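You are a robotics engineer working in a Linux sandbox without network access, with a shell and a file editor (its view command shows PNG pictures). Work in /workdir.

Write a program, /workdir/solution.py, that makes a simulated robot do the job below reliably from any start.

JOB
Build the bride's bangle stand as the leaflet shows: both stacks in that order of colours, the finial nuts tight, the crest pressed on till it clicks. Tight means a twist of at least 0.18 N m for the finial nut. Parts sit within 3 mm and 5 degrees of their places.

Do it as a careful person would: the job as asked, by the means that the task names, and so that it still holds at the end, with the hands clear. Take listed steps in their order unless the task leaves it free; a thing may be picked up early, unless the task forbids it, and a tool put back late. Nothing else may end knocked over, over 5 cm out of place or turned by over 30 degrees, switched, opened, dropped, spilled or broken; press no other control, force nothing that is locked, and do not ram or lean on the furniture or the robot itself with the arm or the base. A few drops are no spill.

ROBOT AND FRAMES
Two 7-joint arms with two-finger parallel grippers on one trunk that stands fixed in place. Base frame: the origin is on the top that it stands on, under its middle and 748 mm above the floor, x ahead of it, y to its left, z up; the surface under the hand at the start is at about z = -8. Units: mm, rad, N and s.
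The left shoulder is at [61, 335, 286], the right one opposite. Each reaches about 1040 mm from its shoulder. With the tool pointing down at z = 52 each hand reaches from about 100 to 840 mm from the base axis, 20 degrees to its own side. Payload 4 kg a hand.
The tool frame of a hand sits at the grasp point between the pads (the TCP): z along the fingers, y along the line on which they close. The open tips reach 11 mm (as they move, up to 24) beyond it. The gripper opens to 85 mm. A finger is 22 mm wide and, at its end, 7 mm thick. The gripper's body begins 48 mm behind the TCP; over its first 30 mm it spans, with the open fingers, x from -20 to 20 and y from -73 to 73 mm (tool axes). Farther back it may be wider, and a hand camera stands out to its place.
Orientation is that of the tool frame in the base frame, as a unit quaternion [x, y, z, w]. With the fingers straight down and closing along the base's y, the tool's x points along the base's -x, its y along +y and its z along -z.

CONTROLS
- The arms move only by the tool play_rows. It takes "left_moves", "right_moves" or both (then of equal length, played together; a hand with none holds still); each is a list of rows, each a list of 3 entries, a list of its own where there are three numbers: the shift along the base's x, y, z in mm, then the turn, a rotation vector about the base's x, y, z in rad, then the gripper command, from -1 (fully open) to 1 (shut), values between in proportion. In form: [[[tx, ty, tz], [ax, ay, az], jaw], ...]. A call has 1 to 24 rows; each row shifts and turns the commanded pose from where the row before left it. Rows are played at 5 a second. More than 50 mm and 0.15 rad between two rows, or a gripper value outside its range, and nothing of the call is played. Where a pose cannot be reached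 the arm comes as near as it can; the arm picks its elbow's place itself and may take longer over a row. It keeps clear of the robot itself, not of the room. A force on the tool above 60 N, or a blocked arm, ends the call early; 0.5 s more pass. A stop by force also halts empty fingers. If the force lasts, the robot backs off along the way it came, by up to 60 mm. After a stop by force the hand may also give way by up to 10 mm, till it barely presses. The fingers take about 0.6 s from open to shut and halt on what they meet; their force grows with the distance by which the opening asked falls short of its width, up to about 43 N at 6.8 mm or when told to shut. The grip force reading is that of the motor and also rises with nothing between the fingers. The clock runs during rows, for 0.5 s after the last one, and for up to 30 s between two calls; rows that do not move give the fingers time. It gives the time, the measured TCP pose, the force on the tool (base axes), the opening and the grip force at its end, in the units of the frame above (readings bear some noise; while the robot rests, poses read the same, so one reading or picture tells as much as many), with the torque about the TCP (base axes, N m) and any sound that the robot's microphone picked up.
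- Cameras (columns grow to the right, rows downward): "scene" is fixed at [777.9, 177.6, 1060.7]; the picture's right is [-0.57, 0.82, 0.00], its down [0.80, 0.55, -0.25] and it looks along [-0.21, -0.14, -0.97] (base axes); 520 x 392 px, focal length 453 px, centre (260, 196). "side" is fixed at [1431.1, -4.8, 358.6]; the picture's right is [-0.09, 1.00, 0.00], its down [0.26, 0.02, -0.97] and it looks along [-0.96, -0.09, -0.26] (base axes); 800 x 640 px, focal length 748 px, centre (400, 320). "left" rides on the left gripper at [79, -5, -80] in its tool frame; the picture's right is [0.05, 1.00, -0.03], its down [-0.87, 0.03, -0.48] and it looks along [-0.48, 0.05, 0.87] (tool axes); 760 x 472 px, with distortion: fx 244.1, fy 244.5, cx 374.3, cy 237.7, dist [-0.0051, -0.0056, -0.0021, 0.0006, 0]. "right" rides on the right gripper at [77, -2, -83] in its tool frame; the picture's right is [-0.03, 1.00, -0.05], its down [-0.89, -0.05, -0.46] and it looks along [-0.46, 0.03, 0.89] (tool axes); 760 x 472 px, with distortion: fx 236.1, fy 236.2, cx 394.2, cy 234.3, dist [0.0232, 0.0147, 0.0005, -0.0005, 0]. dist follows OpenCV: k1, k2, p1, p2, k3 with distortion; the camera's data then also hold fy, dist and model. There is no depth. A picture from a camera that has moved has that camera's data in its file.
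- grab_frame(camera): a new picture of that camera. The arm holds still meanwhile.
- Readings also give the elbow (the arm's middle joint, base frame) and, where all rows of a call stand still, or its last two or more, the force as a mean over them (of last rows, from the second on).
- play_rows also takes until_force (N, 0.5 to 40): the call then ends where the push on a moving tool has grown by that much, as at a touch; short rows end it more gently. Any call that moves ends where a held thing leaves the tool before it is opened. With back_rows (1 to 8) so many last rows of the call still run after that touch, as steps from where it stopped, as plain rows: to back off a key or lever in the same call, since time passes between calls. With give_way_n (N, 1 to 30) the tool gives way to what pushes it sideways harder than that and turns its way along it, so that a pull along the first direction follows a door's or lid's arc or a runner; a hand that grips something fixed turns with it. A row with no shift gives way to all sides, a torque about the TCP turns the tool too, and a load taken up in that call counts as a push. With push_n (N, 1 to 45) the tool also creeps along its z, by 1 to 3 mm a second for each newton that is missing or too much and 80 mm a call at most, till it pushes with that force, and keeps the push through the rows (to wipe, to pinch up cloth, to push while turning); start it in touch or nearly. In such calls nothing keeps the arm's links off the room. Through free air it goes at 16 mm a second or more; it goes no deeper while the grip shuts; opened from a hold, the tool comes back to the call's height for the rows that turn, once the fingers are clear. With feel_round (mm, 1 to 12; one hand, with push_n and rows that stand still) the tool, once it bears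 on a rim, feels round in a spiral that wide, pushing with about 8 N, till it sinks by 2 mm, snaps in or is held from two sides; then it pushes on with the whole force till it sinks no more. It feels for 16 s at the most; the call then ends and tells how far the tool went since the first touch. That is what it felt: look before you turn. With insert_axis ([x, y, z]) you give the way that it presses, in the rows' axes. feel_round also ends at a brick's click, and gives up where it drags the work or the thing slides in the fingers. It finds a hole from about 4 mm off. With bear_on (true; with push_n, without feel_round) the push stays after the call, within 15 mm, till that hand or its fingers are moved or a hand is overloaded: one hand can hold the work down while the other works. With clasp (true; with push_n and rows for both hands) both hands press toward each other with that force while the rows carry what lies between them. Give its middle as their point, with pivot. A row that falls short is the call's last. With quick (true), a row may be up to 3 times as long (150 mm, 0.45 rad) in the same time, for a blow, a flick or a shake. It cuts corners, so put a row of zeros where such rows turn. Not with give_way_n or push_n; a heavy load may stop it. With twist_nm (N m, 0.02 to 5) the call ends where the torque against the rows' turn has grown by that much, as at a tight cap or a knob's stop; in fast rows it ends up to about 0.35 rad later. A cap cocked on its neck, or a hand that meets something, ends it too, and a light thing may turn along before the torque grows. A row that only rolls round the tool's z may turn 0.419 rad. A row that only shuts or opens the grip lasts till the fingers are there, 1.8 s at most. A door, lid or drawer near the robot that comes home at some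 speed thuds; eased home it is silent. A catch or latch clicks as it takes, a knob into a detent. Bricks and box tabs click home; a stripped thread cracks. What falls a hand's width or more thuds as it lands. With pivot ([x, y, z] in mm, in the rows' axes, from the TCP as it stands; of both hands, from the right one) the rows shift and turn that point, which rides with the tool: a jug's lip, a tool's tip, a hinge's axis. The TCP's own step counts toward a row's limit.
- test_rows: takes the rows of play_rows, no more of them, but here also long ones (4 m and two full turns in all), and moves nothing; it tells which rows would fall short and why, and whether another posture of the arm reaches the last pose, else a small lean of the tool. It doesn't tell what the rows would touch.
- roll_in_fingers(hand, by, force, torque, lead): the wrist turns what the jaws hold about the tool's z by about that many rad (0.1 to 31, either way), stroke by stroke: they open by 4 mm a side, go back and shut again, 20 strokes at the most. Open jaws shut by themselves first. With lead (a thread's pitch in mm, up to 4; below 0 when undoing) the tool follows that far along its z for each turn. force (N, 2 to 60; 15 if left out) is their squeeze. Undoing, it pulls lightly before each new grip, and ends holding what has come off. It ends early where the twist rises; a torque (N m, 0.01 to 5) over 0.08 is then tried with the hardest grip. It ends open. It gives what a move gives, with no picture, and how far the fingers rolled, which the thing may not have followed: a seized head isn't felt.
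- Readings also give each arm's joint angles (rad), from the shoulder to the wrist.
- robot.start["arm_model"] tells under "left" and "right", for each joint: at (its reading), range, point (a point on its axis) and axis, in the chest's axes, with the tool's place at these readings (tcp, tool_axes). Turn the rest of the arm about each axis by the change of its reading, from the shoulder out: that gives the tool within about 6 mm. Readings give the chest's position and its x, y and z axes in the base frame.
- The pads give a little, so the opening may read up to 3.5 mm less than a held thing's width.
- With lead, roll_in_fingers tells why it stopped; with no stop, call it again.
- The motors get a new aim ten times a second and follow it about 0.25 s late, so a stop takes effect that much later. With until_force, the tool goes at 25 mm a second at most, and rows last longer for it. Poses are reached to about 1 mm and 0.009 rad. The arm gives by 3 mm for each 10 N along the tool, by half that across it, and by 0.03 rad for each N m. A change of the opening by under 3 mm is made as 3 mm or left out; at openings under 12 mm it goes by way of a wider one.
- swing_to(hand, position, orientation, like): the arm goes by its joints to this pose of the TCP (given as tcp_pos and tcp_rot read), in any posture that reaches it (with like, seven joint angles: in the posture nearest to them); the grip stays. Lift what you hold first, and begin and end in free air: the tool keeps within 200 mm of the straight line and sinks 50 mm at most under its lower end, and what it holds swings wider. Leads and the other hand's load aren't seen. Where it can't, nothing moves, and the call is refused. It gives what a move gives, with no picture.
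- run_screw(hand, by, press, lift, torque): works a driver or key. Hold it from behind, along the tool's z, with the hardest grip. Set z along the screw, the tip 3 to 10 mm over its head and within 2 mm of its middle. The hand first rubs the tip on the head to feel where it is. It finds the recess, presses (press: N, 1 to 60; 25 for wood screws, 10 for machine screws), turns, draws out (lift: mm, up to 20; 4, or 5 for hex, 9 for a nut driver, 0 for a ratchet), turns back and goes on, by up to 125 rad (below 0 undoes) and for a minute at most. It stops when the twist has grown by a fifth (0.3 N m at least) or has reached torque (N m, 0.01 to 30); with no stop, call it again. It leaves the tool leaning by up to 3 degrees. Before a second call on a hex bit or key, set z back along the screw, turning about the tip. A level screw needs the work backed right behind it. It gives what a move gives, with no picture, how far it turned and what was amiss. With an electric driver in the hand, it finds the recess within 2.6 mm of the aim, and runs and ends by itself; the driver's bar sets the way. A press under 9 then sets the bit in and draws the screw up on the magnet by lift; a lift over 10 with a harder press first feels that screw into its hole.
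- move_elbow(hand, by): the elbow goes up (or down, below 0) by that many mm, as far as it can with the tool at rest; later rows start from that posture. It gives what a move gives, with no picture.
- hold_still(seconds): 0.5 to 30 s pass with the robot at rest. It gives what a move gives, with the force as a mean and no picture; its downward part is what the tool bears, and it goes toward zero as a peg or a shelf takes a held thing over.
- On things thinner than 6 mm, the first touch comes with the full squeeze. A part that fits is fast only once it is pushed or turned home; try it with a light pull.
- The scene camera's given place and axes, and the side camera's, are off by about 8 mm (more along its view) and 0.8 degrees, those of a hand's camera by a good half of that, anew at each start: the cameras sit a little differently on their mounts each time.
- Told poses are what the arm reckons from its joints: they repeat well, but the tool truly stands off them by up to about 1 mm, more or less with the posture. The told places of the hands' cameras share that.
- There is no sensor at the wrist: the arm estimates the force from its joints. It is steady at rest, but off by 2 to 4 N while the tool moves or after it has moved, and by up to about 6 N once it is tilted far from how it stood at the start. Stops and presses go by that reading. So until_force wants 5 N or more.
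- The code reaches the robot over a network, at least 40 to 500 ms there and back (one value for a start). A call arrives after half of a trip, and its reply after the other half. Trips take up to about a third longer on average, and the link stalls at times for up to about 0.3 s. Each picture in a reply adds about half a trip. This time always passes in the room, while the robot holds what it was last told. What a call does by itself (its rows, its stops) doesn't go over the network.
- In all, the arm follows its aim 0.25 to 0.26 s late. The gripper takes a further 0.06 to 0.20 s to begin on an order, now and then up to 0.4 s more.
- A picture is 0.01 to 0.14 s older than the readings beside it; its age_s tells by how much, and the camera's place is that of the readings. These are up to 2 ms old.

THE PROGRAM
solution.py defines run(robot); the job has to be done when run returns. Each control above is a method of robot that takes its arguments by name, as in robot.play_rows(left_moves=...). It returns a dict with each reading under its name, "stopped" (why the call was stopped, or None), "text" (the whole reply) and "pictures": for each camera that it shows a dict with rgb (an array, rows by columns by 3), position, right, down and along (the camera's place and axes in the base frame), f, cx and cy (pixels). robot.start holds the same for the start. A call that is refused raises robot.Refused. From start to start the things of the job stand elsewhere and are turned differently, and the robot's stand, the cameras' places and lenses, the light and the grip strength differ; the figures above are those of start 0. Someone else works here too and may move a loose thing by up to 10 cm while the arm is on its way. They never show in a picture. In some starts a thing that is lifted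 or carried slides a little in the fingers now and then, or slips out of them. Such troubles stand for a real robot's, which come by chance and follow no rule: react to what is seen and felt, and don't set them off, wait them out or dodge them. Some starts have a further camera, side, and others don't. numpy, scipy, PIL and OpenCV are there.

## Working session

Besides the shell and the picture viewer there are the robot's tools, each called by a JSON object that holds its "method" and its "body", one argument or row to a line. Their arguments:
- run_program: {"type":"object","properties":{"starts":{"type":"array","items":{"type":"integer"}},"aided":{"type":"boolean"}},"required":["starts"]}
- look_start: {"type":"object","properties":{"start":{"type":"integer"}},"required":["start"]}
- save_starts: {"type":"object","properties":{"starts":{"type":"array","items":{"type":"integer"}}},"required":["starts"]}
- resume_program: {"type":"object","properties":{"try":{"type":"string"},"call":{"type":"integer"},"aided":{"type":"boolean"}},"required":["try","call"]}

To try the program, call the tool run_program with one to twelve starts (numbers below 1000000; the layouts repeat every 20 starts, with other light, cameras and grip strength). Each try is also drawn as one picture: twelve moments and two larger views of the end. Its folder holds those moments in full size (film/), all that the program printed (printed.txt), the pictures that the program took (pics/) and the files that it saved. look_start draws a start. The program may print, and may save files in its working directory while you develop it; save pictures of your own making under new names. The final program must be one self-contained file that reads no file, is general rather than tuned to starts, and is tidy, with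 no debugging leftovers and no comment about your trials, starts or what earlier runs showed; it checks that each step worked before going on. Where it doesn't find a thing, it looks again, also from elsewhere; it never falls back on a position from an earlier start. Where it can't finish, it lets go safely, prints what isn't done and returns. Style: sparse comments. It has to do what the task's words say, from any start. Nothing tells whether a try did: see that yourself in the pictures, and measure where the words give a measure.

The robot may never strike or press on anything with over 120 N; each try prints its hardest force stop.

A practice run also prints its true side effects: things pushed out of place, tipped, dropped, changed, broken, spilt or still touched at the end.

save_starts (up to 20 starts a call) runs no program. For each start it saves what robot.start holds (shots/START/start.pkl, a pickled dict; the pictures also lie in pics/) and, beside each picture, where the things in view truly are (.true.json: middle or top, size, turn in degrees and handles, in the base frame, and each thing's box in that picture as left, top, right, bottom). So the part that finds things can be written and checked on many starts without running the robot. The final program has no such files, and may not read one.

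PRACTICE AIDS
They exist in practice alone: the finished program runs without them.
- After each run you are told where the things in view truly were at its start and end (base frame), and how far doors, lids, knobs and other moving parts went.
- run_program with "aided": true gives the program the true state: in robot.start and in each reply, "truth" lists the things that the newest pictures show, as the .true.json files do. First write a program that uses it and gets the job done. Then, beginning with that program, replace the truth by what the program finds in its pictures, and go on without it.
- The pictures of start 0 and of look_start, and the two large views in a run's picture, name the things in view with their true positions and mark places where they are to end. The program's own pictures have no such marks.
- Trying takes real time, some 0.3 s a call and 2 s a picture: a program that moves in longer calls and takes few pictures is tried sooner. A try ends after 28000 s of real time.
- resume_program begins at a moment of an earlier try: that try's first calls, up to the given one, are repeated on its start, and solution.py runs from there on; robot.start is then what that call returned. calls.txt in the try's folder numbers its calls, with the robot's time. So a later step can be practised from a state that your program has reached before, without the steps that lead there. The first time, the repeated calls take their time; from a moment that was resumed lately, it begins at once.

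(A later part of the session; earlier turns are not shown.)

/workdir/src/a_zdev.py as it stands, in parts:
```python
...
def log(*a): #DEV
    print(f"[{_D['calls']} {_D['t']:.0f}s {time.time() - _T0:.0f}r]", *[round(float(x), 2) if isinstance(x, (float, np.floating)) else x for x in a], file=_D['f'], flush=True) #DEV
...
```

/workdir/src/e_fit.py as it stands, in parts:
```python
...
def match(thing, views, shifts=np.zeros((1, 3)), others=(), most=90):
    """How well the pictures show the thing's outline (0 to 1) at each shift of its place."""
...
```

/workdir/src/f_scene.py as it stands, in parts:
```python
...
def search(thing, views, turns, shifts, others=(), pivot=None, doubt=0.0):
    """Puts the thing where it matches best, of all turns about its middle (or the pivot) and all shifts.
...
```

View /workdir/runs/012_start42/film.png

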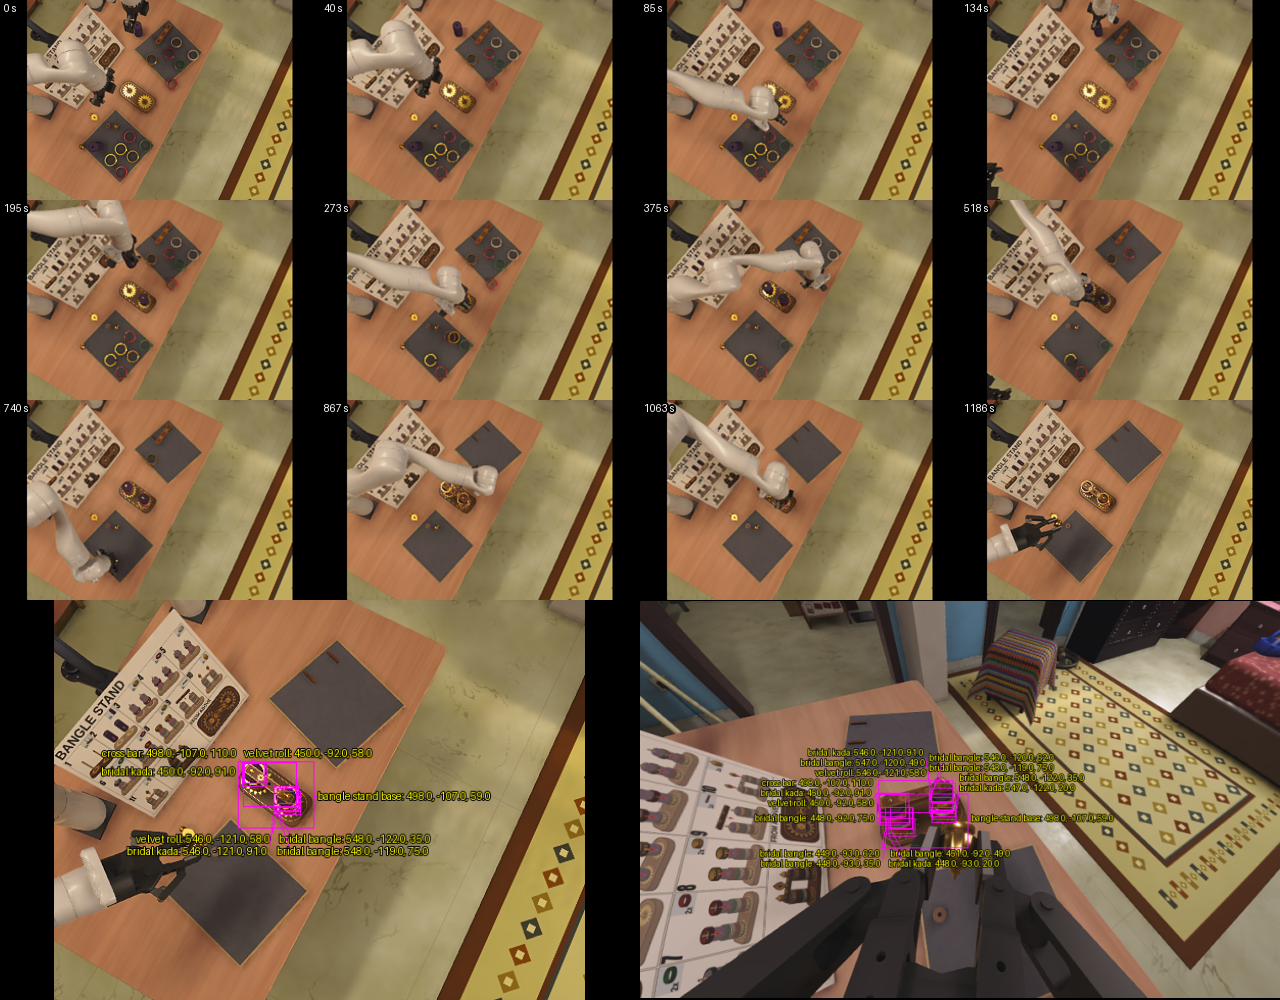

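```bash
cd /workdir && cat > lg.py <<'EOF'
import sys,glob,re
run=sorted(glob.glob(f'runs/*{sys.argv[1]}'))[-1]; lo,hi=int(sys.argv[2]),int(sys.argv[3]); skip=sys.argv[4] if len(sys.argv)>4 else 'glide|swing dq'
last=None
for l in open(run+'/log.txt'):
    m=re.match(r'\[(\d+) (\d+)s \d+r\] *(.*)',l)
    if not m: print(l.rstrip()); continue
    if lo<=int(m[1])<=hi and not re.search(skip,l):
        t=re.sub(r' +',' ',m[3]).replace('[ ','[').replace(' ]',']')
        if t.startswith('TROUBLE'): t='TROUBLE '+t[-90:]
        if t.startswith('STOP'): t=t[:90]
        if t.startswith('plan') and '-q' not in sys.argv: t=t.split(' q [')[0]
        print(m[1] if m[1]!=last else '  ',t); last=m[1]
EOF
python3 lg.py 012_start42 165 200; echo; python3 lg.py 012_start42 268 290; echo;  python3 lg.py 012_start42 350 385
```

```text
167 sits 0.44 [-0.81 -0.88 -0.24] 1.34
   seen gold [546.76 -120.37 20.29] [-0.02 -0. 1.] q 0.44 foot 18.65 [0.28 0.42 4.34] 0.52 1
   == checkpoint 3
   == bangle 1 of stack 2
   plan gold right cost 2.7 slack 15.0 take [593.45 -397.42 23.72] [-0.94 0.34 0.] 14.0 leave 14.0
172 seen green [632.16 -326.91 5.02] [-0. 0. 1.] q 0.75 foot 5.83 [-0.46 0.35 4.68] 0.91 2
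   seen gold [592.41 -398.67 7.26] [0. 0. 1.] q 0.75 foot 6.26 [0.26 0.52 4.58] 0.83 2
   plan gold right cost 2.54 slack 15.0 take [593. -397.03 22.74] [-0.94 0.34 0.] 14.0 leave 14.0
175 lower [-1.1 -0.47 -0.54] [-0.2 1. -0.6] 73.3
176 grip gold 57.47 56.8 31.3 [-1. -0.37 -0.14] [0. 1.1 -0.5]
179 STOP play_rows stopped in row 5 (right hand): the held thing left the tool; the commanded 
   SLIPPED [521.21 -244.11 108.46]
180 TROUBLE ipped out of the fingers") <run_path>.Slipped: the gold bangle slipped out of the fingers 
191 seen white [517.45 -244.39 112.75] [0.04 0.07 1.] q 0.1 foot 111.35 [0.21 0.15 5.05] 0.61 4
   seen green [632.14 -326.73 5.5] [-0. 0. 1.] q 0.74 foot 6.31 [-0.42 0.35 4.79] 0.9 3
   seen red [541.24 -313.61 6.33] [-0. -0. 1.] q 0.66 foot 6.84 [0.76 -0.09 4.06] 0.82 3
   seen gold [563.17 -308.84 18.81] [-0. 0. 1.] q 0.52 foot 17.82 [0.22 0.4 4.55] 0.47 4
   sought gold [521.21 -244.11 2.58] found
   plan gold right cost 2.85 slack 15.0 take [564.89 -308.54 34.3] [0.17 -0.98 0.] 14.0 leave 14.0
196 seen red [540.94 -313.8 6.22] [0. -0. 1.] q 0.66 foot 6.73 [0.65 -0.07 3.94] 0.75 2
   seen gold [562.88 -308.63 19.84] [0. 0. 1.] q 0.5 foot 18.85 [0.21 0.41 4.37] 0.42 2
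   seen gold [562.21 -307.46 23.04] [0. 0. 1.] q 0.49 foot 22.05 [0.18 0.28 4.31] 0.34 2
   seen gold [496.03 -453.53 6.77] [-0. -0. 1.] q 0.78 foot 5.78 [0.25 0.51 4.4] 0.58 2
   seen red [540.92 -313.89 6.05] [0. -0. 1.] q 0.61 foot 6.56 [0.57 -0.06 3.96] 0.64 2
   plan gold right cost 2.65 slack 15.0 take [563.94 -307.15 38.53] [0.17 -0.98 0.] 14.0 leave 14.0
199 lower [-0.54 -0.05 -0.93] [-0.4 0.9 -0.1] 73.3
200 grip gold 57.47 58.4 31.5 [-0.04 0.15 -0.23] [-0.4 1.2 0.8]

271 sits 0.49 [0.12 -0.5 -0.2] 1.1
   seen red [448.42 -92.37 35.43] [0.02 0. 1.] q 0.49 foot 35.4 [0.77 -0.09 3.91] 0.87 1
   == checkpoint 6
   == bangle 3 of stack 1
   plan white right cost 1.45 slack 15.0 take [496.33 108.73 26.05] [-1. 0. -0.] 0.0 leave 0.0
276 seen white [496.07 109.38 9.32] [0. -0. 1.] q 0.66 foot 10.13 [0.25 0.53 4.47] 0.75 2
   seen gold [496.01 109.34 7.59] [-0. -0. 1.] q 0.73 foot 6.59 [0.26 0.52 4.46] 0.71 2
   seen gold [496.01 109.33 7.59] [-0. -0. 1.] q 0.73 foot 6.6 [0.26 0.52 4.46] 0.71 2
   seen green [650.67 134.67 5.15] [-0. -0. 1.] q 0.69 foot 5.95 [-0.4 0.32 4.42] 0.93 2
   TROUBLE MES[kind]} is not where it was") <run_path>.Trouble: the white bangle is not where it was 
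277 plan white right cost 4.17 slack 15.0 take [587.83 247.53 25.42] [-0.98 0.17 0.] 28.0 leave 28.0
282 seen white [588.26 252.19 5.73] [-0. -0. 1.] q 0.81 foot 6.54 [0.09 0.09 5.01] 0.64 2
   seen bar [506.05 271.43 11.55] [-0. 0. 1.] q 0.66 foot 14.26 [0.33 0.2 4.47] 0.26 2
   plan white right cost 4.14 slack 15.0 take [587.59 248.4 23.77] [-0.98 0.17 -0.] 28.0 leave 28.0
286 lower [-0.39 0.2 -0.17] [-1.6 0.2 2.2] 72.9
287 grip white 57.47 57.8 35.8 [-0.59 0.7 -0.07] [-1.1 -0.5 1.8]

354 sits 0.51 [-0.25 0.16 -0.45] 0.89
   seen green [545.96 -119.94 62.28] [-0.02 0. 1.] q 0.51 foot 62.7 [-0.23 0.31 4.27] 0.7 1
   == checkpoint 9
   == bangle 4 of stack 2
   REARRANGE green
362 seen green [631.63 -327.72 6.71] [0. -0. 1.] q 0.74 foot 7.52 [-0.6 0.53 4.8] 0.99 3
   plan green left cost 2.61 slack 15.0 take [649.06 -33.98 16.48] [-0. -1. 0.] 14.0 leave 14.0
   plan green left cost 5.15 slack 15.0 take [630.16 -235.38 17.23] [-0. -1. 0.] 28.0 leave 28.0
   plan green left cost 1.53 slack 15.0 take [523.22 12.61 14.41] [-0.5 -0.87 0.] 0.0 leave 0.0
   plan green left cost 4.71 slack 15.0 take [544.71 -327.61 25.23] [0.64 0.77 0.] 28.0 leave 28.0
   plan green left cost 2.61 slack 15.0 take [649.06 -33.98 16.48] [-0. -1. 0.] 14.0 leave 14.0
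   plan green left cost 5.15 slack 15.0 take [630.16 -235.38 17.23] [-0. -1. 0.] 28.0 leave 28.0
   plan green left cost 1.53 slack 15.0 take [523.22 12.61 14.41] [-0.5 -0.87 0.] 0.0 leave 0.0
   plan green left cost 4.71 slack 15.0 take [544.71 -327.61 25.23] [0.64 0.77 0.] 28.0 leave 28.0
   plan green left cost 2.61 slack 15.0 take [649.06 -33.98 16.48] [-0. -1. 0.] 14.0 leave 14.0
   plan green left cost 5.15 slack 15.0 take [630.16 -235.38 17.23] [-0. -1. 0.] 28.0 leave 28.0
   plan green left cost 1.53 slack 15.0 take [523.22 12.61 14.41] [-0.5 -0.87 0.] 0.0 leave 0.0
   plan green left cost 4.71 slack 15.0 take [544.71 -327.61 25.23] [0.64 0.77 0.] 28.0 leave 28.0
   plan green left cost 2.61 slack 15.0 take [649.06 -33.98 16.48] [-0. -1. 0.] 14.0 leave 14.0
   plan green left cost 5.15 slack 15.0 take [630.16 -235.38 17.23] [-0. -1. 0.] 28.0 leave 28.0
   plan green left cost 1.53 slack 15.0 take [523.22 12.61 14.41] [-0.5 -0.87 0.] 0.0 leave 0.0
   plan green left cost 4.71 slack 15.0 take [544.71 -327.61 25.23] [0.64 0.77 0.] 28.0 leave 28.0
   plan green left cost 2.61 slack 15.0 take [649.06 -33.98 16.48] [-0. -1. 0.] 14.0 leave 14.0
   plan green left cost 5.15 slack 15.0 take [630.16 -235.38 17.23] [-0. -1. 0.] 28.0 leave 28.0
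   plan green left cost 1.53 slack 15.0 take [523.22 12.61 14.41] [-0.5 -0.87 0.] 0.0 leave 0.0
   plan green left cost 4.71 slack 15.0 take [544.71 -327.61 25.23] [0.64 0.77 0.] 28.0 leave 28.0
   plan green left cost 2.61 slack 15.0 take [649.06 -33.98 16.48] [-0. -1. 0.] 14.0 leave 14.0
   plan green left cost 5.15 slack 15.0 take [630.16 -235.38 17.23] [-0. -1. 0.] 28.0 leave 28.0
   plan green left cost 1.53 slack 15.0 take [523.22 12.61 14.41] [-0.5 -0.87 0.] 0.0 leave 0.0
   plan green left cost 4.71 slack 15.0 take [544.71 -327.61 25.23] [0.64 0.77 0.] 28.0 leave 28.0
   TROUBLE  {NAMES[kind]} cannot be grasped") <run_path>.Trouble: the green bangle cannot be grasped 
363 REARRANGE green
370 seen green [631.79 -327.49 6.98] [-0. 0. 1.] q 0.73 foot 7.79 [-0.62 0.55 4.83] 0.97 3
   plan green left cost 2.61 slack 15.0 take [649.06 -33.98 16.48] [-0. -1. 0.] 14.0 leave 14.0
   plan green left cost 5.15 slack 15.0 take [630.16 -235.38 17.23] [-0. -1. 0.] 28.0 leave 28.0
   plan green left cost 1.53 slack 15.0 take [523.22 12.61 14.41] [-0.5 -0.87 0.] 0.0 leave 0.0
   plan green left cost 4.71 slack 15.0 take [544.71 -327.61 25.23] [0.64 0.77 0.] 28.0 leave 28.0
   plan green left cost 2.61 slack 15.0 take [649.06 -33.98 16.48] [-0. -1. 0.] 14.0 leave 14.0
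   plan green left cost 5.15 slack 15.0 take [630.16 -235.38 17.23] [-0. -1. 0.] 28.0 leave 28.0
   plan green left cost 1.53 slack 15.0 take [523.22 12.61 14.41] [-0.5 -0.87 0.] 0.0 leave 0.0
   plan green left cost 4.71 slack 15.0 take [544.71 -327.61 25.23] [0.64 0.77 0.] 28.0 leave 28.0
   plan green left cost 2.61 slack 15.0 take [649.06 -33.98 16.48] [-0. -1. 0.] 14.0 leave 14.0
   plan green left cost 5.15 slack 15.0 take [630.16 -235.38 17.23] [-0. -1. 0.] 28.0 leave 28.0
   plan green left cost 1.53 slack 15.0 take [523.22 12.61 14.41] [-0.5 -0.87 0.] 0.0 leave 0.0
   plan green left cost 4.71 slack 15.0 take [544.71 -327.61 25.23] [0.64 0.77 0.] 28.0 leave 28.0
   plan green left cost 2.61 slack 15.0 take [649.06 -33.98 16.48] [-0. -1. 0.] 14.0 leave 14.0
   plan green left cost 5.15 slack 15.0 take [630.16 -235.38 17.23] [-0. -1. 0.] 28.0 leave 28.0
   plan green left cost 1.53 slack 15.0 take [523.22 12.61 14.41] [-0.5 -0.87 0.] 0.0 leave 0.0
   plan green left cost 4.71 slack 15.0 take [544.71 -327.61 25.23] [0.64 0.77 0.] 28.0 leave 28.0
   plan green left cost 2.61 slack 15.0 take [649.06 -33.98 16.48] [-0. -1. 0.] 14.0 leave 14.0
   plan green left cost 5.15 slack 15.0 take [630.16 -235.38 17.23] [-0. -1. 0.] 28.0 leave 28.0
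   plan green left cost 1.53 slack 15.0 take [523.22 12.61 14.41] [-0.5 -0.87 0.] 0.0 leave 0.0
   plan green left cost 4.71 slack 15.0 take [544.71 -327.61 25.23] [0.64 0.77 0.] 28.0 leave 28.0
   plan green left cost 2.61 slack 15.0 take [649.06 -33.98 16.48] [-0. -1. 0.] 14.0 leave 14.0
   plan green left cost 5.15 slack 15.0 take [630.16 -235.38 17.23] [-0. -1. 0.] 28.0 leave 28.0
   plan green left cost 1.53 slack 15.0 take [523.22 12.61 14.41] [-0.5 -0.87 0.] 0.0 leave 0.0
   plan green left cost 4.71 slack 15.0 take [544.71 -327.61 25.23] [0.64 0.77 0.] 28.0 leave 28.0
   TROUBLE  {NAMES[kind]} cannot be grasped") <run_path>.Trouble: the green bangle cannot be grasped 
371 REARRANGE green
377 seen green [631.69 -327.54 6.78] [0. -0. 1.] q 0.71 foot 7.59 [-0.66 0.6 4.84] 0.98 3
   plan green right cost 4.16 slack 15.0 take [628.08 -328.85 24.82] [-0.34 0.94 0.] 28.0 leave 28.0
```

```bash
cd /workdir && python3 lg.py 012_start43 500 740
```

```text
500 lower [0.29 0.25 0.34] [-0.2 -1.4 -0.4] 40.8
501 grip nut 25.1 24.3 30.7 [0.29 0.25 0.54] [-0.5 -0.9 0.5]
505 hold nut 0.51 [0.1 -0.43 0.15] [-0.02 0.37 0.04] 0.51 [-0.7 -0.26 1.28] [-0.01 0.33 0.03] 
511 lower [0.88 -0.1 3.52] [-0.1 -0.3 6.2] 24.3
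513 plan nut left cost 1.49 slack 15.0 take [484.7 -46.88 28.06] [0.17 -0.98 0.] 0.24 leave 0.0
519 seen nut [456.7 -131.61 11.16] [-0.83 -0.56 0.01] q 0.62 foot 8.41 [0.27 0.33 4.43] 0.21 2
   seen nut [484.66 -46.92 15.85] [-0. 0. 1.] q 0.64 foot 8.06 [0.24 0.32 4.41] 0.21 2
   plan nut left cost 1.37 slack 15.0 take [484.66 -46.92 27.63] [-0. -1. 0.] 0.0 leave 0.0
522 lower [0.44 -0.38 0.17] [-2.3 0.5 1.2] 40.0
523 grip nut 25.1 25.3 38.3 [0.54 -0.48 0.67] [-2.3 0.6 1.2]
528 hold nut 0.5 [-0.18 0.09 -0.15] [-0.2 -1.65 -0.] 0.51 [-0.44 0.1 0.11] [-0.19 -1.49 -0.] 
530 hold nut 0.45 [-0.16 -0.35 -0.19] [0.06 0.4 0.] 0.45 [-0.01 -0.4 -0.39] [0.12 0.29 0.01] 
   base 0.52 [-0.39 0.31 0.12] 0.02
532 STOP play_rows stopped in row 8 (left hand): the force on the tool changed by as much as w
   lower [-0.52 -0.1 2.95] [-1.5 0.8 0.3] 25.3
536 sits 0.5 [0.31 0.24 0.27] 0.65
   seen nut [440.79 85.39 138.79] [0.01 0. 1.] q 0.5 foot 130.89 [0.33 0.4 4.54] 0.41 1
542 base 0.49 [0.61 -0.47 -0.01] 0.03
544 lower [-0.17 0.04 0.5] [-0.7 -1.1 0.5] 38.4
546 rolled 11.87 [-0.17 0.94 2.2] [-0.07 0.79 -1.09 1.7 0.76 1.13 2.98]
548 rolled 24.43 [-0.37 0.54 0.8] [-0.07 0.8 -1.1 1.72 0.79 1.13 2.95]
550 STOP roll_in_fingers the twist at the wrist rose to the torque asked for
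   rolled 34.09 [0.43 0.44 -1.3] [0.3 0.56 -0.39 1.71 0.24 0.93 0.63]
557 twist -0.09 0 24.8 [-0.37 -0.56 0.7]
558 twist -0.04 0 24.8 [-0.37 -0.46 0.7]
559 twist -0.03 0 24.8 [-0.37 -0.36 0.6]
560 twist 0.12 0 24.8 [-0.27 -0.26 0.6]
561 twist 0.21 0 24.8 [0.83 1.14 0.4]
562 twist 0.26 0 25.3 [0.63 1.04 0.1]
563 twist 0.09 0 25.3 [0.33 0.64 -0.2]
564 twist 0.14 0 25.3 [-0.17 0.44 -0.5]
565 twist 0.07 0 25.3 [-0.67 0.24 -0.7]
566 twist -0.19 0 24.8 [-0.77 0.34 -0.9]
567 twist -0.03 0 24.3 [0.73 0.14 -1.]
568 twist 0.26 0 24.8 [0.93 -0.36 -1.2]
569 twist 0.29 0 25.3 [0.23 -0.36 -1.4]
570 twist 0.23 0 25.3 [-0.17 -0.16 -1.8]
580 twist 0.24 0 25.3 [-0.27 -0.76 0.3]
581 twist 0.15 0 25.3 [0.03 -0.26 0.3]
582 twist 0.01 0 25.3 [0.33 0.24 0.1]
583 twist -0.06 0 24.8 [0.63 0.74 -0.3]
584 twist 0.03 0 24.3 [0.43 0.44 -0.5]
585 twist 0.36 0 24.8 [-1.17 -0.06 -0.5]
586 twist 0.5 0 25.3 [-1.07 0.04 -0.8]
587 twist 0.35 0 25.3 [-0.67 0.14 -1.]
591 sits 0.49 [-1.34 -0.8 -0.9] 1.09
   seen nut [439.73 83.87 132.73] [-0.01 -0.02 1.] q 0.49 foot 124.74 [0.34 0.4 4.61] 0.33 1
   == checkpoint 16
   == finial nut 2
   REARRANGE nut
597 seen crest [395.34 -131.98 4.19] [-0.97 0.1 -0.24] q 0.65 foot 7.87 [0.25 0.45 4.49] 0.57 2
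   seen holder [419.69 -99.59 4.54] [0. 0. 1.] q 0.55 foot 9.46 [0.26 0.07 4.48] 0.33 3
   seen nut [456.9 -131.87 10.96] [-0.83 -0.56 -0.] q 0.69 foot 8.24 [0.3 0.39 4.44] 0.35 3
   plan nut right cost 5.68 slack 15.0 take [516.32 -80.98 23.68] [-1. 0. 0.] 50.0 leave 40.0
   plan nut right cost 8.03 slack 15.0 take [516.32 -84.97 21.33] [1. 0. 0.] 60.0 leave 30.0
   plan nut right cost 5.58 slack 15.0 take [520.36 -172.14 23.68] [-1. 0. 0.] 50.0 leave 40.0
   plan nut right cost 7.88 slack 15.0 take [520.36 -176.12 21.33] [1. 0. 0.] 60.0 leave 30.0
   plan nut right cost 5.64 slack 15.0 take [602.16 -124.08 23.68] [-1. 0. 0.] 50.0 leave 40.0
   plan nut right cost 7.72 slack 15.0 take [602.16 -128.07 21.33] [1. 0. 0.] 60.0 leave 30.0
   plan nut right cost 6.94 slack 15.0 take [538.61 -68.11 23.68] [-0.5 -0.87 0.] 50.0 leave 40.0
   plan nut right cost 9.34 slack 15.0 take [538.61 -68.11 23.68] [-0.5 -0.87 0.] 50.0 leave 40.0
   plan nut right cost 6.81 slack 15.0 take [542.65 -159.27 23.68] [-0.5 -0.87 0.] 50.0 leave 40.0
   plan nut right cost 9.23 slack 15.0 take [542.65 -159.27 23.68] [-0.5 -0.87 0.] 50.0 leave 40.0
   plan nut left cost 6.09 slack 15.0 take [520.36 -120.66 23.68] [-1. 0. 0.] 50.0 leave 40.0
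   plan nut left cost 6.08 slack 15.0 take [520.36 -120.66 23.68] [-1. 0. 0.] 50.0 leave 40.0
   plan nut left cost 5.34 slack 15.0 take [602.16 -72.6 23.68] [-1. 0. 0.] 50.0 leave 40.0
   plan nut left cost 5.34 slack 15.0 take [602.16 -72.6 23.68] [-1. 0. 0.] 50.0 leave 40.0
   plan nut left cost 4.89 slack 15.0 take [579.41 106.58 15.68] [1. -0. 0.] 50.0 leave 40.0
   plan nut left cost 4.87 slack 15.0 take [579.41 106.58 15.68] [-1. 0. 0.] 50.0 leave 40.0
   plan nut left cost 9.15 slack 15.0 take [579.87 -85.47 29.6] [-0.5 -0.87 0.] 50.0 leave 40.0
   plan nut left cost 9.14 slack 15.0 take [579.87 -85.47 29.6] [-0.5 -0.87 0.] 50.0 leave 40.0
   plan nut left cost 5.01 slack 15.0 take [498.07 -159.27 23.68] [-0.5 0.87 0.] 50.0 leave 40.0
   plan nut left cost 5.04 slack 15.0 take [498.07 -159.27 23.68] [-0.5 0.87 0.] 50.0 leave 40.0
   plan nut left cost 5.21 slack 15.0 take [579.87 -111.21 23.68] [-0.5 0.87 0.] 50.0 leave 40.0
   plan nut left cost 5.23 slack 15.0 take [579.87 -111.21 23.68] [-0.5 0.87 0.] 50.0 leave 40.0
   plan nut left cost 2.08 slack 15.0 take [459.53 -130.09 24.13] [-0.56 0.83 0.] 0.16 leave 0.0
602 seen holder [419.73 -99.59 6.06] [0. 0. 1.] q 0.59 foot 10.98 [0.27 0.06 4.56] 0.39 2
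   seen nut [456.72 -131.99 11.76] [-0.83 -0.55 0.] q 0.69 foot 9.02 [0.3 0.38 4.51] 0.31 2
   plan nut left cost 2.08 slack 15.0 take [459.45 -130.19 24.9] [-0.55 0.83 0.] 0.23 leave 0.0
604 lower [0.25 0.49 -0.3] [-1.4 0. -0.1] 40.3
605 grip nut 25.1 24.3 30.7 [0.35 0.19 0.8] [-1.4 0.5 2.2]
610 hold nut 0.61 [0.23 0.06 0.18] [0. -0.18 -0.06] 0.62 [0.51 0.05 -0.09] [-0. 0.44 -0.08] 
612 STOP play_rows stopped in row 10 (left hand): the force on the tool changed by as much as 
   lower [-0.29 -0.26 5.05] [-4. 0.5 2.2] 24.3
614 plan nut left cost 4.81 slack 15.0 take [579.17 106.32 17.74] [1. -0. 0.] 49.94 leave 40.0
   plan nut left cost 4.8 slack 15.0 take [579.17 106.32 17.74] [1. -0. 0.] 49.94 leave 40.0
   plan nut left cost 4.79 slack 15.0 take [579.17 106.32 17.74] [1. -0. 0.] 49.94 leave 40.0
   plan nut left cost 4.81 slack 15.0 take [579.17 106.32 17.74] [1. -0. 0.] 49.94 leave 40.0
619 seen nut [579.58 96.76 4.03] [0.04 1. 0.07] q 0.59 foot 1.09 [0.31 0.44 4.67] 0.62 2
   plan nut left cost 4.36 slack 15.0 take [579.91 104. 17.56] [1. -0.04 0.] 45.71 leave 40.0
621 lower [0.09 0.2 -0.36] [-1. -1. 0.8] 40.8
622 grip nut 25.1 24.8 30.9 [0.19 0.3 -0.16] [-1. -1.1 1.]
625 STOP play_rows stopped in row 19 (left hand): the held thing left the tool; the commanded 
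   TROUBLE lipped out of the fingers") <run_path>.Slipped: the finial nut slipped out of the fingers 
637 seen nut [592.82 29.7 49.38] [0.49 -0.16 0.86] q 0.19 foot 38.75 [0.15 0.1 4.75] 0.58 4
   seen nut [594.51 43.87 4.12] [0.93 -0.2 0.31] q 0.41 foot -1.26 [0.32 0.37 4.58] 0.35 4
   seen nut [583.83 38.67 -1.16] [-0.57 -0.8 -0.17] q 0.37 foot -3.19 [0.29 0.38 4.6] 0.33 4
   seen nut [594.94 50.44 -2.7] [-0.05 1. 0.05] q 0.33 foot -5.61 [0.29 0.31 4.63] 0.31 4
   seen nut [590.99 43.94 6.9] [-0. 0. 1.] q 0.45 foot -0.89 [0.31 0.41 4.61] 0.45 4
   seen nut [596.24 45.33 -3.86] [-0. -0. 1.] q 0.42 foot -11.65 [0.26 0.37 4.7] 0.34 4
   seen nut [593.97 43.54 1.8] [-0. 0. 1.] q 0.43 foot -5.99 [0.31 0.41 4.6] 0.45 4
   sought nut [589.09 24.83 0.29] found
   plan nut left cost 1.66 slack 15.0 take [590.99 43.94 18.68] [-0.98 -0.17 -0.] 0.0 leave 0.0
642 seen nut [590.89 43.88 7.29] [-0. 0. 1.] q 0.45 foot -0.5 [0.32 0.42 4.58] 0.48 2
   seen nut [590.86 43.9 7.48] [0. -0. 1.] q 0.45 foot -0.3 [0.32 0.42 4.58] 0.49 2
   seen nut [591.13 44.11 -3.94] [-0.97 -0.25 -0.04] q 0.4 foot -6.54 [0.26 0.31 4.57] 0.3 2
   seen nut [595.39 51.31 0.83] [0.01 1. -0.09] q 0.29 foot -1.64 [0.3 0.35 4.63] 0.3 2
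   seen nut [597.23 32.43 10.62] [0.86 -0.51 -0.04] q 0.36 foot 8.03 [0.29 0.36 4.66] 0.33 2
   seen nut [585.95 43.43 1.79] [-0. -0. 1.] q 0.35 foot -5.99 [0.35 0.45 4.65] 0.59 2
   seen nut [593.99 37.88 5.48] [-0.07 -0.19 0.98] q 0.35 foot -4.04 [0.29 0.38 4.5] 0.35 2
   seen nut [595.91 47.34 -3.24] [-0. -0. 1.] q 0.36 foot -11.03 [0.24 0.4 4.59] 0.41 2
   plan nut left cost 1.49 slack 15.0 take [590.86 43.9 19.27] [-0.98 -0.17 0.] 0.0 leave 0.0
645 lower [0.24 0.3 -0.87] [-1.7 0.7 -1.] 40.3
646 grip nut 25.1 29.1 38.6 [0.34 0.3 -0.07] [-1.4 1.2 0.2]
647 TROUBLE the {NAMES[thing.kind]}") <run_path>.Trouble: the fingers did not close on the finial nut 
648 plan nut left cost 3.52 slack 15.0 take [590.86 43.9 24.37] [-0.77 -0.64 0.] 0.0 leave 0.0
654 seen nut [592.47 44.64 6.23] [0. 0. 1.] q 0.41 foot -1.56 [0.33 0.42 4.52] 0.5 2
   seen nut [592.09 44.56 5.73] [0. 0. 1.] q 0.41 foot -2.06 [0.33 0.43 4.53] 0.51 2
   seen nut [593.29 40.47 -1.65] [0.85 -0.5 0.15] q 0.37 foot -4.83 [0.28 0.36 4.53] 0.33 2
   seen nut [603.68 43.48 9.5] [0.98 0.21 0.03] q 0.29 foot 6.71 [0.27 0.33 4.54] 0.26 2
   seen nut [591.55 44.05 -6.14] [-0. 0. 1.] q 0.45 foot -13.93 [0.26 0.38 4.56] 0.38 2
   seen nut [603.73 47.3 16.87] [-0. 0. 1.] q 0.29 foot 9.08 [0.22 0.18 4.72] 0.42 2
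   plan nut left cost 3.45 slack 15.0 take [592.09 44.56 22.61] [-0.77 -0.64 0.] 0.0 leave 0.0
656 lower [-0.19 -0.16 -0.01] [-1. -0.4 -1.3] 39.7
657 grip nut 25.1 28.8 38.9 [-0.19 -0.16 0.29] [-1. -0.4 -1.2]
658 TROUBLE the {NAMES[thing.kind]}") <run_path>.Trouble: the fingers did not close on the finial nut 
659 plan nut left cost 3.49 slack 15.0 take [592.09 44.56 22.61] [-0.34 -0.94 0.] 0.0 leave 0.0
664 seen nut [594.15 44.87 7.36] [0.15 -0.04 0.99] q 0.43 foot -1.64 [0.32 0.42 4.56] 0.43 2
   seen nut [597.1 44.54 2.41] [0. 0. 1.] q 0.44 foot -5.37 [0.26 0.4 4.6] 0.43 2
   seen nut [596.56 45.29 2.23] [0.98 0.13 -0.12] q 0.39 foot -0.02 [0.34 0.4 4.54] 0.4 2
   seen nut [590.61 40.84 -4.45] [-0.32 -0.92 -0.23] q 0.33 foot -5.88 [0.29 0.4 4.63] 0.36 2
   seen nut [597.26 44.56 2.68] [0. 0. 1.] q 0.43 foot -5.11 [0.26 0.39 4.61] 0.42 2
   seen nut [600.07 48.81 9.61] [-0. -0. 1.] q 0.37 foot 1.82 [0.24 0.4 4.63] 0.38 2
   TROUBLE sp the {NAMES[thing.kind]}") <run_path>.Trouble: there is no room to grasp the finial nut 
665 REARRANGE nut
672 seen nut [596.28 45.75 2.49] [0.97 0.16 -0.19] q 0.35 foot 0.62 [0.32 0.35 4.45] 0.21 3
   seen nut [596.39 44.9 2.7] [0.9 -0.14 -0.42] q 0.49 foot 2.63 [0.32 0.36 4.44] 0.25 3
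   seen nut [596.44 44.86 2.79] [0.9 -0.14 -0.42] q 0.49 foot 2.58 [0.32 0.36 4.43] 0.21 3
   seen nut [564.55 37.54 -3.64] [-0.99 -0.11 -0.08] q 0.26 foot -6.09 [0.21 0.14 4.6] 0.37 3
   seen nut [630.06 23.58 6.78] [-0.98 -0.2 -0.06] q 0.33 foot 4.26 [0. -0.07 4.58] 0.56 2
   seen nut [593.41 45.68 5.88] [0. 0. 1.] q 0.43 foot -1.91 [0.31 0.39 4.44] 0.31 3
   seen nut [563.23 34.41 -8.6] [0. 0. 1.] q 0.24 foot -16.38 [0.2 0.14 4.93] 0.46 3
   plan nut right cost 5.56 slack 15.0 take [516.32 -80.98 23.68] [-1. 0. 0.] 50.0 leave 40.0
   plan nut right cost 5.57 slack 15.0 take [516.32 -80.98 23.68] [-1. 0. 0.] 50.0 leave 40.0
   plan nut right cost 5.47 slack 15.0 take [520.36 -172.14 23.68] [-1. 0. 0.] 50.0 leave 40.0
   plan nut right cost 5.47 slack 15.0 take [520.36 -172.14 23.68] [-1. 0. 0.] 50.0 leave 40.0
   plan nut right cost 5.5 slack 15.0 take [602.16 -124.08 23.68] [-1. 0. 0.] 50.0 leave 40.0
   plan nut right cost 5.5 slack 15.0 take [602.16 -124.08 23.68] [-1. 0. 0.] 50.0 leave 40.0
   plan nut right cost 6.04 slack 15.0 take [579.41 55.11 15.68] [1. 0. 0.] 50.0 leave 40.0
   plan nut right cost 6.09 slack 15.0 take [579.41 55.11 15.68] [1. 0. 0.] 50.0 leave 40.0
   plan nut right cost 6.69 slack 15.0 take [538.61 -68.11 23.68] [-0.5 -0.87 0.] 50.0 leave 40.0
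   plan nut right cost 6.67 slack 15.0 take [538.61 -68.11 23.68] [-0.5 -0.87 0.] 50.0 leave 40.0
   plan nut right cost 6.55 slack 15.0 take [542.65 -159.27 23.68] [-0.5 -0.87 0.] 50.0 leave 40.0
   plan nut right cost 6.54 slack 15.0 take [542.65 -159.27 23.68] [-0.5 -0.87 0.] 50.0 leave 40.0
   plan nut left cost 5.98 slack 15.0 take [520.36 -120.66 23.68] [1. -0. 0.] 50.0 leave 40.0
   plan nut left cost 5.98 slack 15.0 take [520.36 -120.66 23.68] [1. -0. 0.] 50.0 leave 40.0
   plan nut left cost 5.32 slack 15.0 take [602.16 -72.6 23.68] [1. -0. 0.] 50.0 leave 40.0
   plan nut left cost 5.31 slack 15.0 take [602.16 -72.6 23.68] [1. -0. 0.] 50.0 leave 40.0
   plan nut left cost 4.77 slack 15.0 take [579.41 106.58 15.68] [1. -0. 0.] 50.0 leave 40.0
   plan nut left cost 4.76 slack 15.0 take [579.41 106.58 15.68] [1. -0. 0.] 50.0 leave 40.0
   plan nut left cost 9.02 slack 15.0 take [579.87 -85.47 29.6] [-0.5 -0.87 0.] 50.0 leave 40.0
   plan nut left cost 9.0 slack 15.0 take [579.87 -85.47 29.6] [-0.5 -0.87 0.] 50.0 leave 40.0
   plan nut left cost 5.11 slack 15.0 take [498.07 -159.27 23.68] [0.5 -0.87 -0.] 50.0 leave 40.0
   plan nut left cost 5.11 slack 15.0 take [498.07 -159.27 23.68] [0.5 -0.87 -0.] 50.0 leave 40.0
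   plan nut left cost 5.29 slack 15.0 take [579.87 -111.21 23.68] [0.5 -0.87 -0.] 50.0 leave 40.0
   plan nut left cost 5.3 slack 15.0 take [579.87 -111.21 23.68] [0.5 -0.87 -0.] 50.0 leave 40.0
   plan nut left cost 3.65 slack 15.0 take [595.54 45. 23.34] [-0.15 -0.99 -0.] 5.23 leave 30.0
676 seen nut [595.75 44.97 1.96] [0.85 -0.08 -0.52] q 0.5 foot 1.68 [0.32 0.37 4.54] 0.26 2
   seen nut [595.86 44.93 1.5] [0.77 -0.09 -0.64] q 0.61 foot 0.94 [0.33 0.37 4.49] 0.28 2
   seen nut [596.18 44.9 3.58] [0.99 -0.12 0.08] q 0.43 foot 0.71 [0.33 0.37 4.53] 0.24 2
   seen nut [585.94 42.52 -0.78] [-0.22 0.94 0.26] q 0.37 foot -5.27 [0.22 0.23 4.6] 0.31 2
   seen nut [592.66 45.31 8.77] [0. -0. 1.] q 0.44 foot 0.98 [0.31 0.4 4.57] 0.34 2
   seen nut [565.14 36.48 -3.05] [-0. 0. 1.] q 0.27 foot -10.84 [0.21 0.12 4.6] 0.5 2
   plan nut left cost 5.23 slack 15.0 take [602.1 44.23 23.98] [-0.11 -0.99 0.] 9.49 leave 30.0
679 lower [-0.3 0.07 -0.08] [-2.6 1.4 0.7] 40.3
680 grip nut 25.1 24.3 30.7 [-0.1 -0.13 0.42] [-2.1 1.7 0.8]
684 hold nut 0.61 [-0.49 -0.3 -0.44] [0.02 -0.14 0.01] 0.61 [-1.03 -0.27 -0.08] [0.01 -1.31 0.01] 
689 STOP play_rows stopped in row 9 (left hand): the force on the tool changed by as much as w
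   lower [0.21 0.64 3.62] [-1.3 -0.4 2.5] 24.3
691 plan nut left cost 4.94 slack 15.0 take [579.64 107.23 16.3] [1. -0. 0.] 49.99 leave 40.0
   plan nut left cost 4.93 slack 15.0 take [579.64 107.23 16.3] [1. -0. 0.] 49.99 leave 40.0
   plan nut left cost 4.92 slack 15.0 take [579.64 107.23 16.3] [1. -0. 0.] 49.99 leave 40.0
   plan nut left cost 4.93 slack 15.0 take [579.64 107.23 16.3] [1. -0. 0.] 49.99 leave 40.0
696 seen nut [580.04 99.95 3.81] [0.03 1. 0.06] q 0.58 foot 0.92 [0.33 0.45 4.66] 0.66 2
   plan nut left cost 4.4 slack 15.0 take [580.24 107.46 17.2] [1. -0.03 -0.] 46.83 leave 40.0
698 lower [0.26 0.14 0.3] [-0.8 1.9 1.1] 40.0
699 grip nut 25.1 24.3 30.8 [-0.34 0.24 0.6] [-0.8 1.7 -0.5]
704 hold nut 0.57 [-0.26 -0.02 -0.28] [-0. 0.47 -0.] 0.56 [-0.33 0.15 -0.53] [-0. 6.13 0.] 
707 STOP play_rows stopped in row 9 (left hand): the force on the tool changed by as much as w
   lower [0.24 -0.44 3.75] [1. 0.7 3.5] 24.3
709 plan nut left cost 1.85 slack 15.0 take [586.81 -25.41 28.34] [-0.64 0.77 -0.] 0.19 leave 0.0
714 seen nut [586.81 -24.96 16.4] [0. 0. 1.] q 0.64 foot 8.61 [0.26 0.32 4.45] 0.19 2
   plan nut left cost 1.68 slack 15.0 take [586.81 -24.96 28.18] [-0.64 0.77 0.] 0.0 leave 0.0
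718 lower [0.29 -0.34 -0.18] [-0.3 -0.5 2.4] 40.0
719 grip nut 25.1 24.8 29.8 [0.19 -0.64 -0.48] [-0.2 -0.6 1.9]
720 STOP play_rows stopped in row 5 (left hand): the held thing left the tool; the commanded p
   TROUBLE lipped out of the fingers") <run_path>.Slipped: the finial nut slipped out of the fingers 
731 seen nut [585.99 -21.45 27.69] [-0.18 0.24 0.95] q 0.35 foot 17.56 [0.27 0.3 4.47] 0.25 4
   seen nut [585.14 -23.58 13.66] [-0.98 0.12 0.13] q 0.39 foot 10.67 [0.22 0.23 4.43] 0.22 4
   seen nut [587.74 -23.94 15.11] [-0. -0. 1.] q 0.7 foot 7.32 [0.26 0.34 4.48] 0.25 4
   sought nut [587.62 -24.64 0.29] found
   plan nut left cost 1.66 slack 15.0 take [587.74 -23.94 26.89] [-0.77 -0.64 -0.] 0.0 leave 0.0
736 seen nut [586.02 -24.33 13.1] [-0. -0. 1.] q 0.02 foot 5.31 [-0. -0.07 4.72] 0.7 2
   seen nut [579.18 -19.73 27.22] [0. 0. 1.] q 0.04 foot 19.43 [-0. -0.07 4.76] 0.7 2
   seen nut [633.05 15.74 1.18] [-0.98 -0.18 0.04] q 0.23 foot -1.68 [0. -0.07 4.45] 0.29 2
   TROUBLE NAMES[kind]} is not where it was") <run_path>.Trouble: the finial nut is not where it was 
739 END 2 139.75 371332
```

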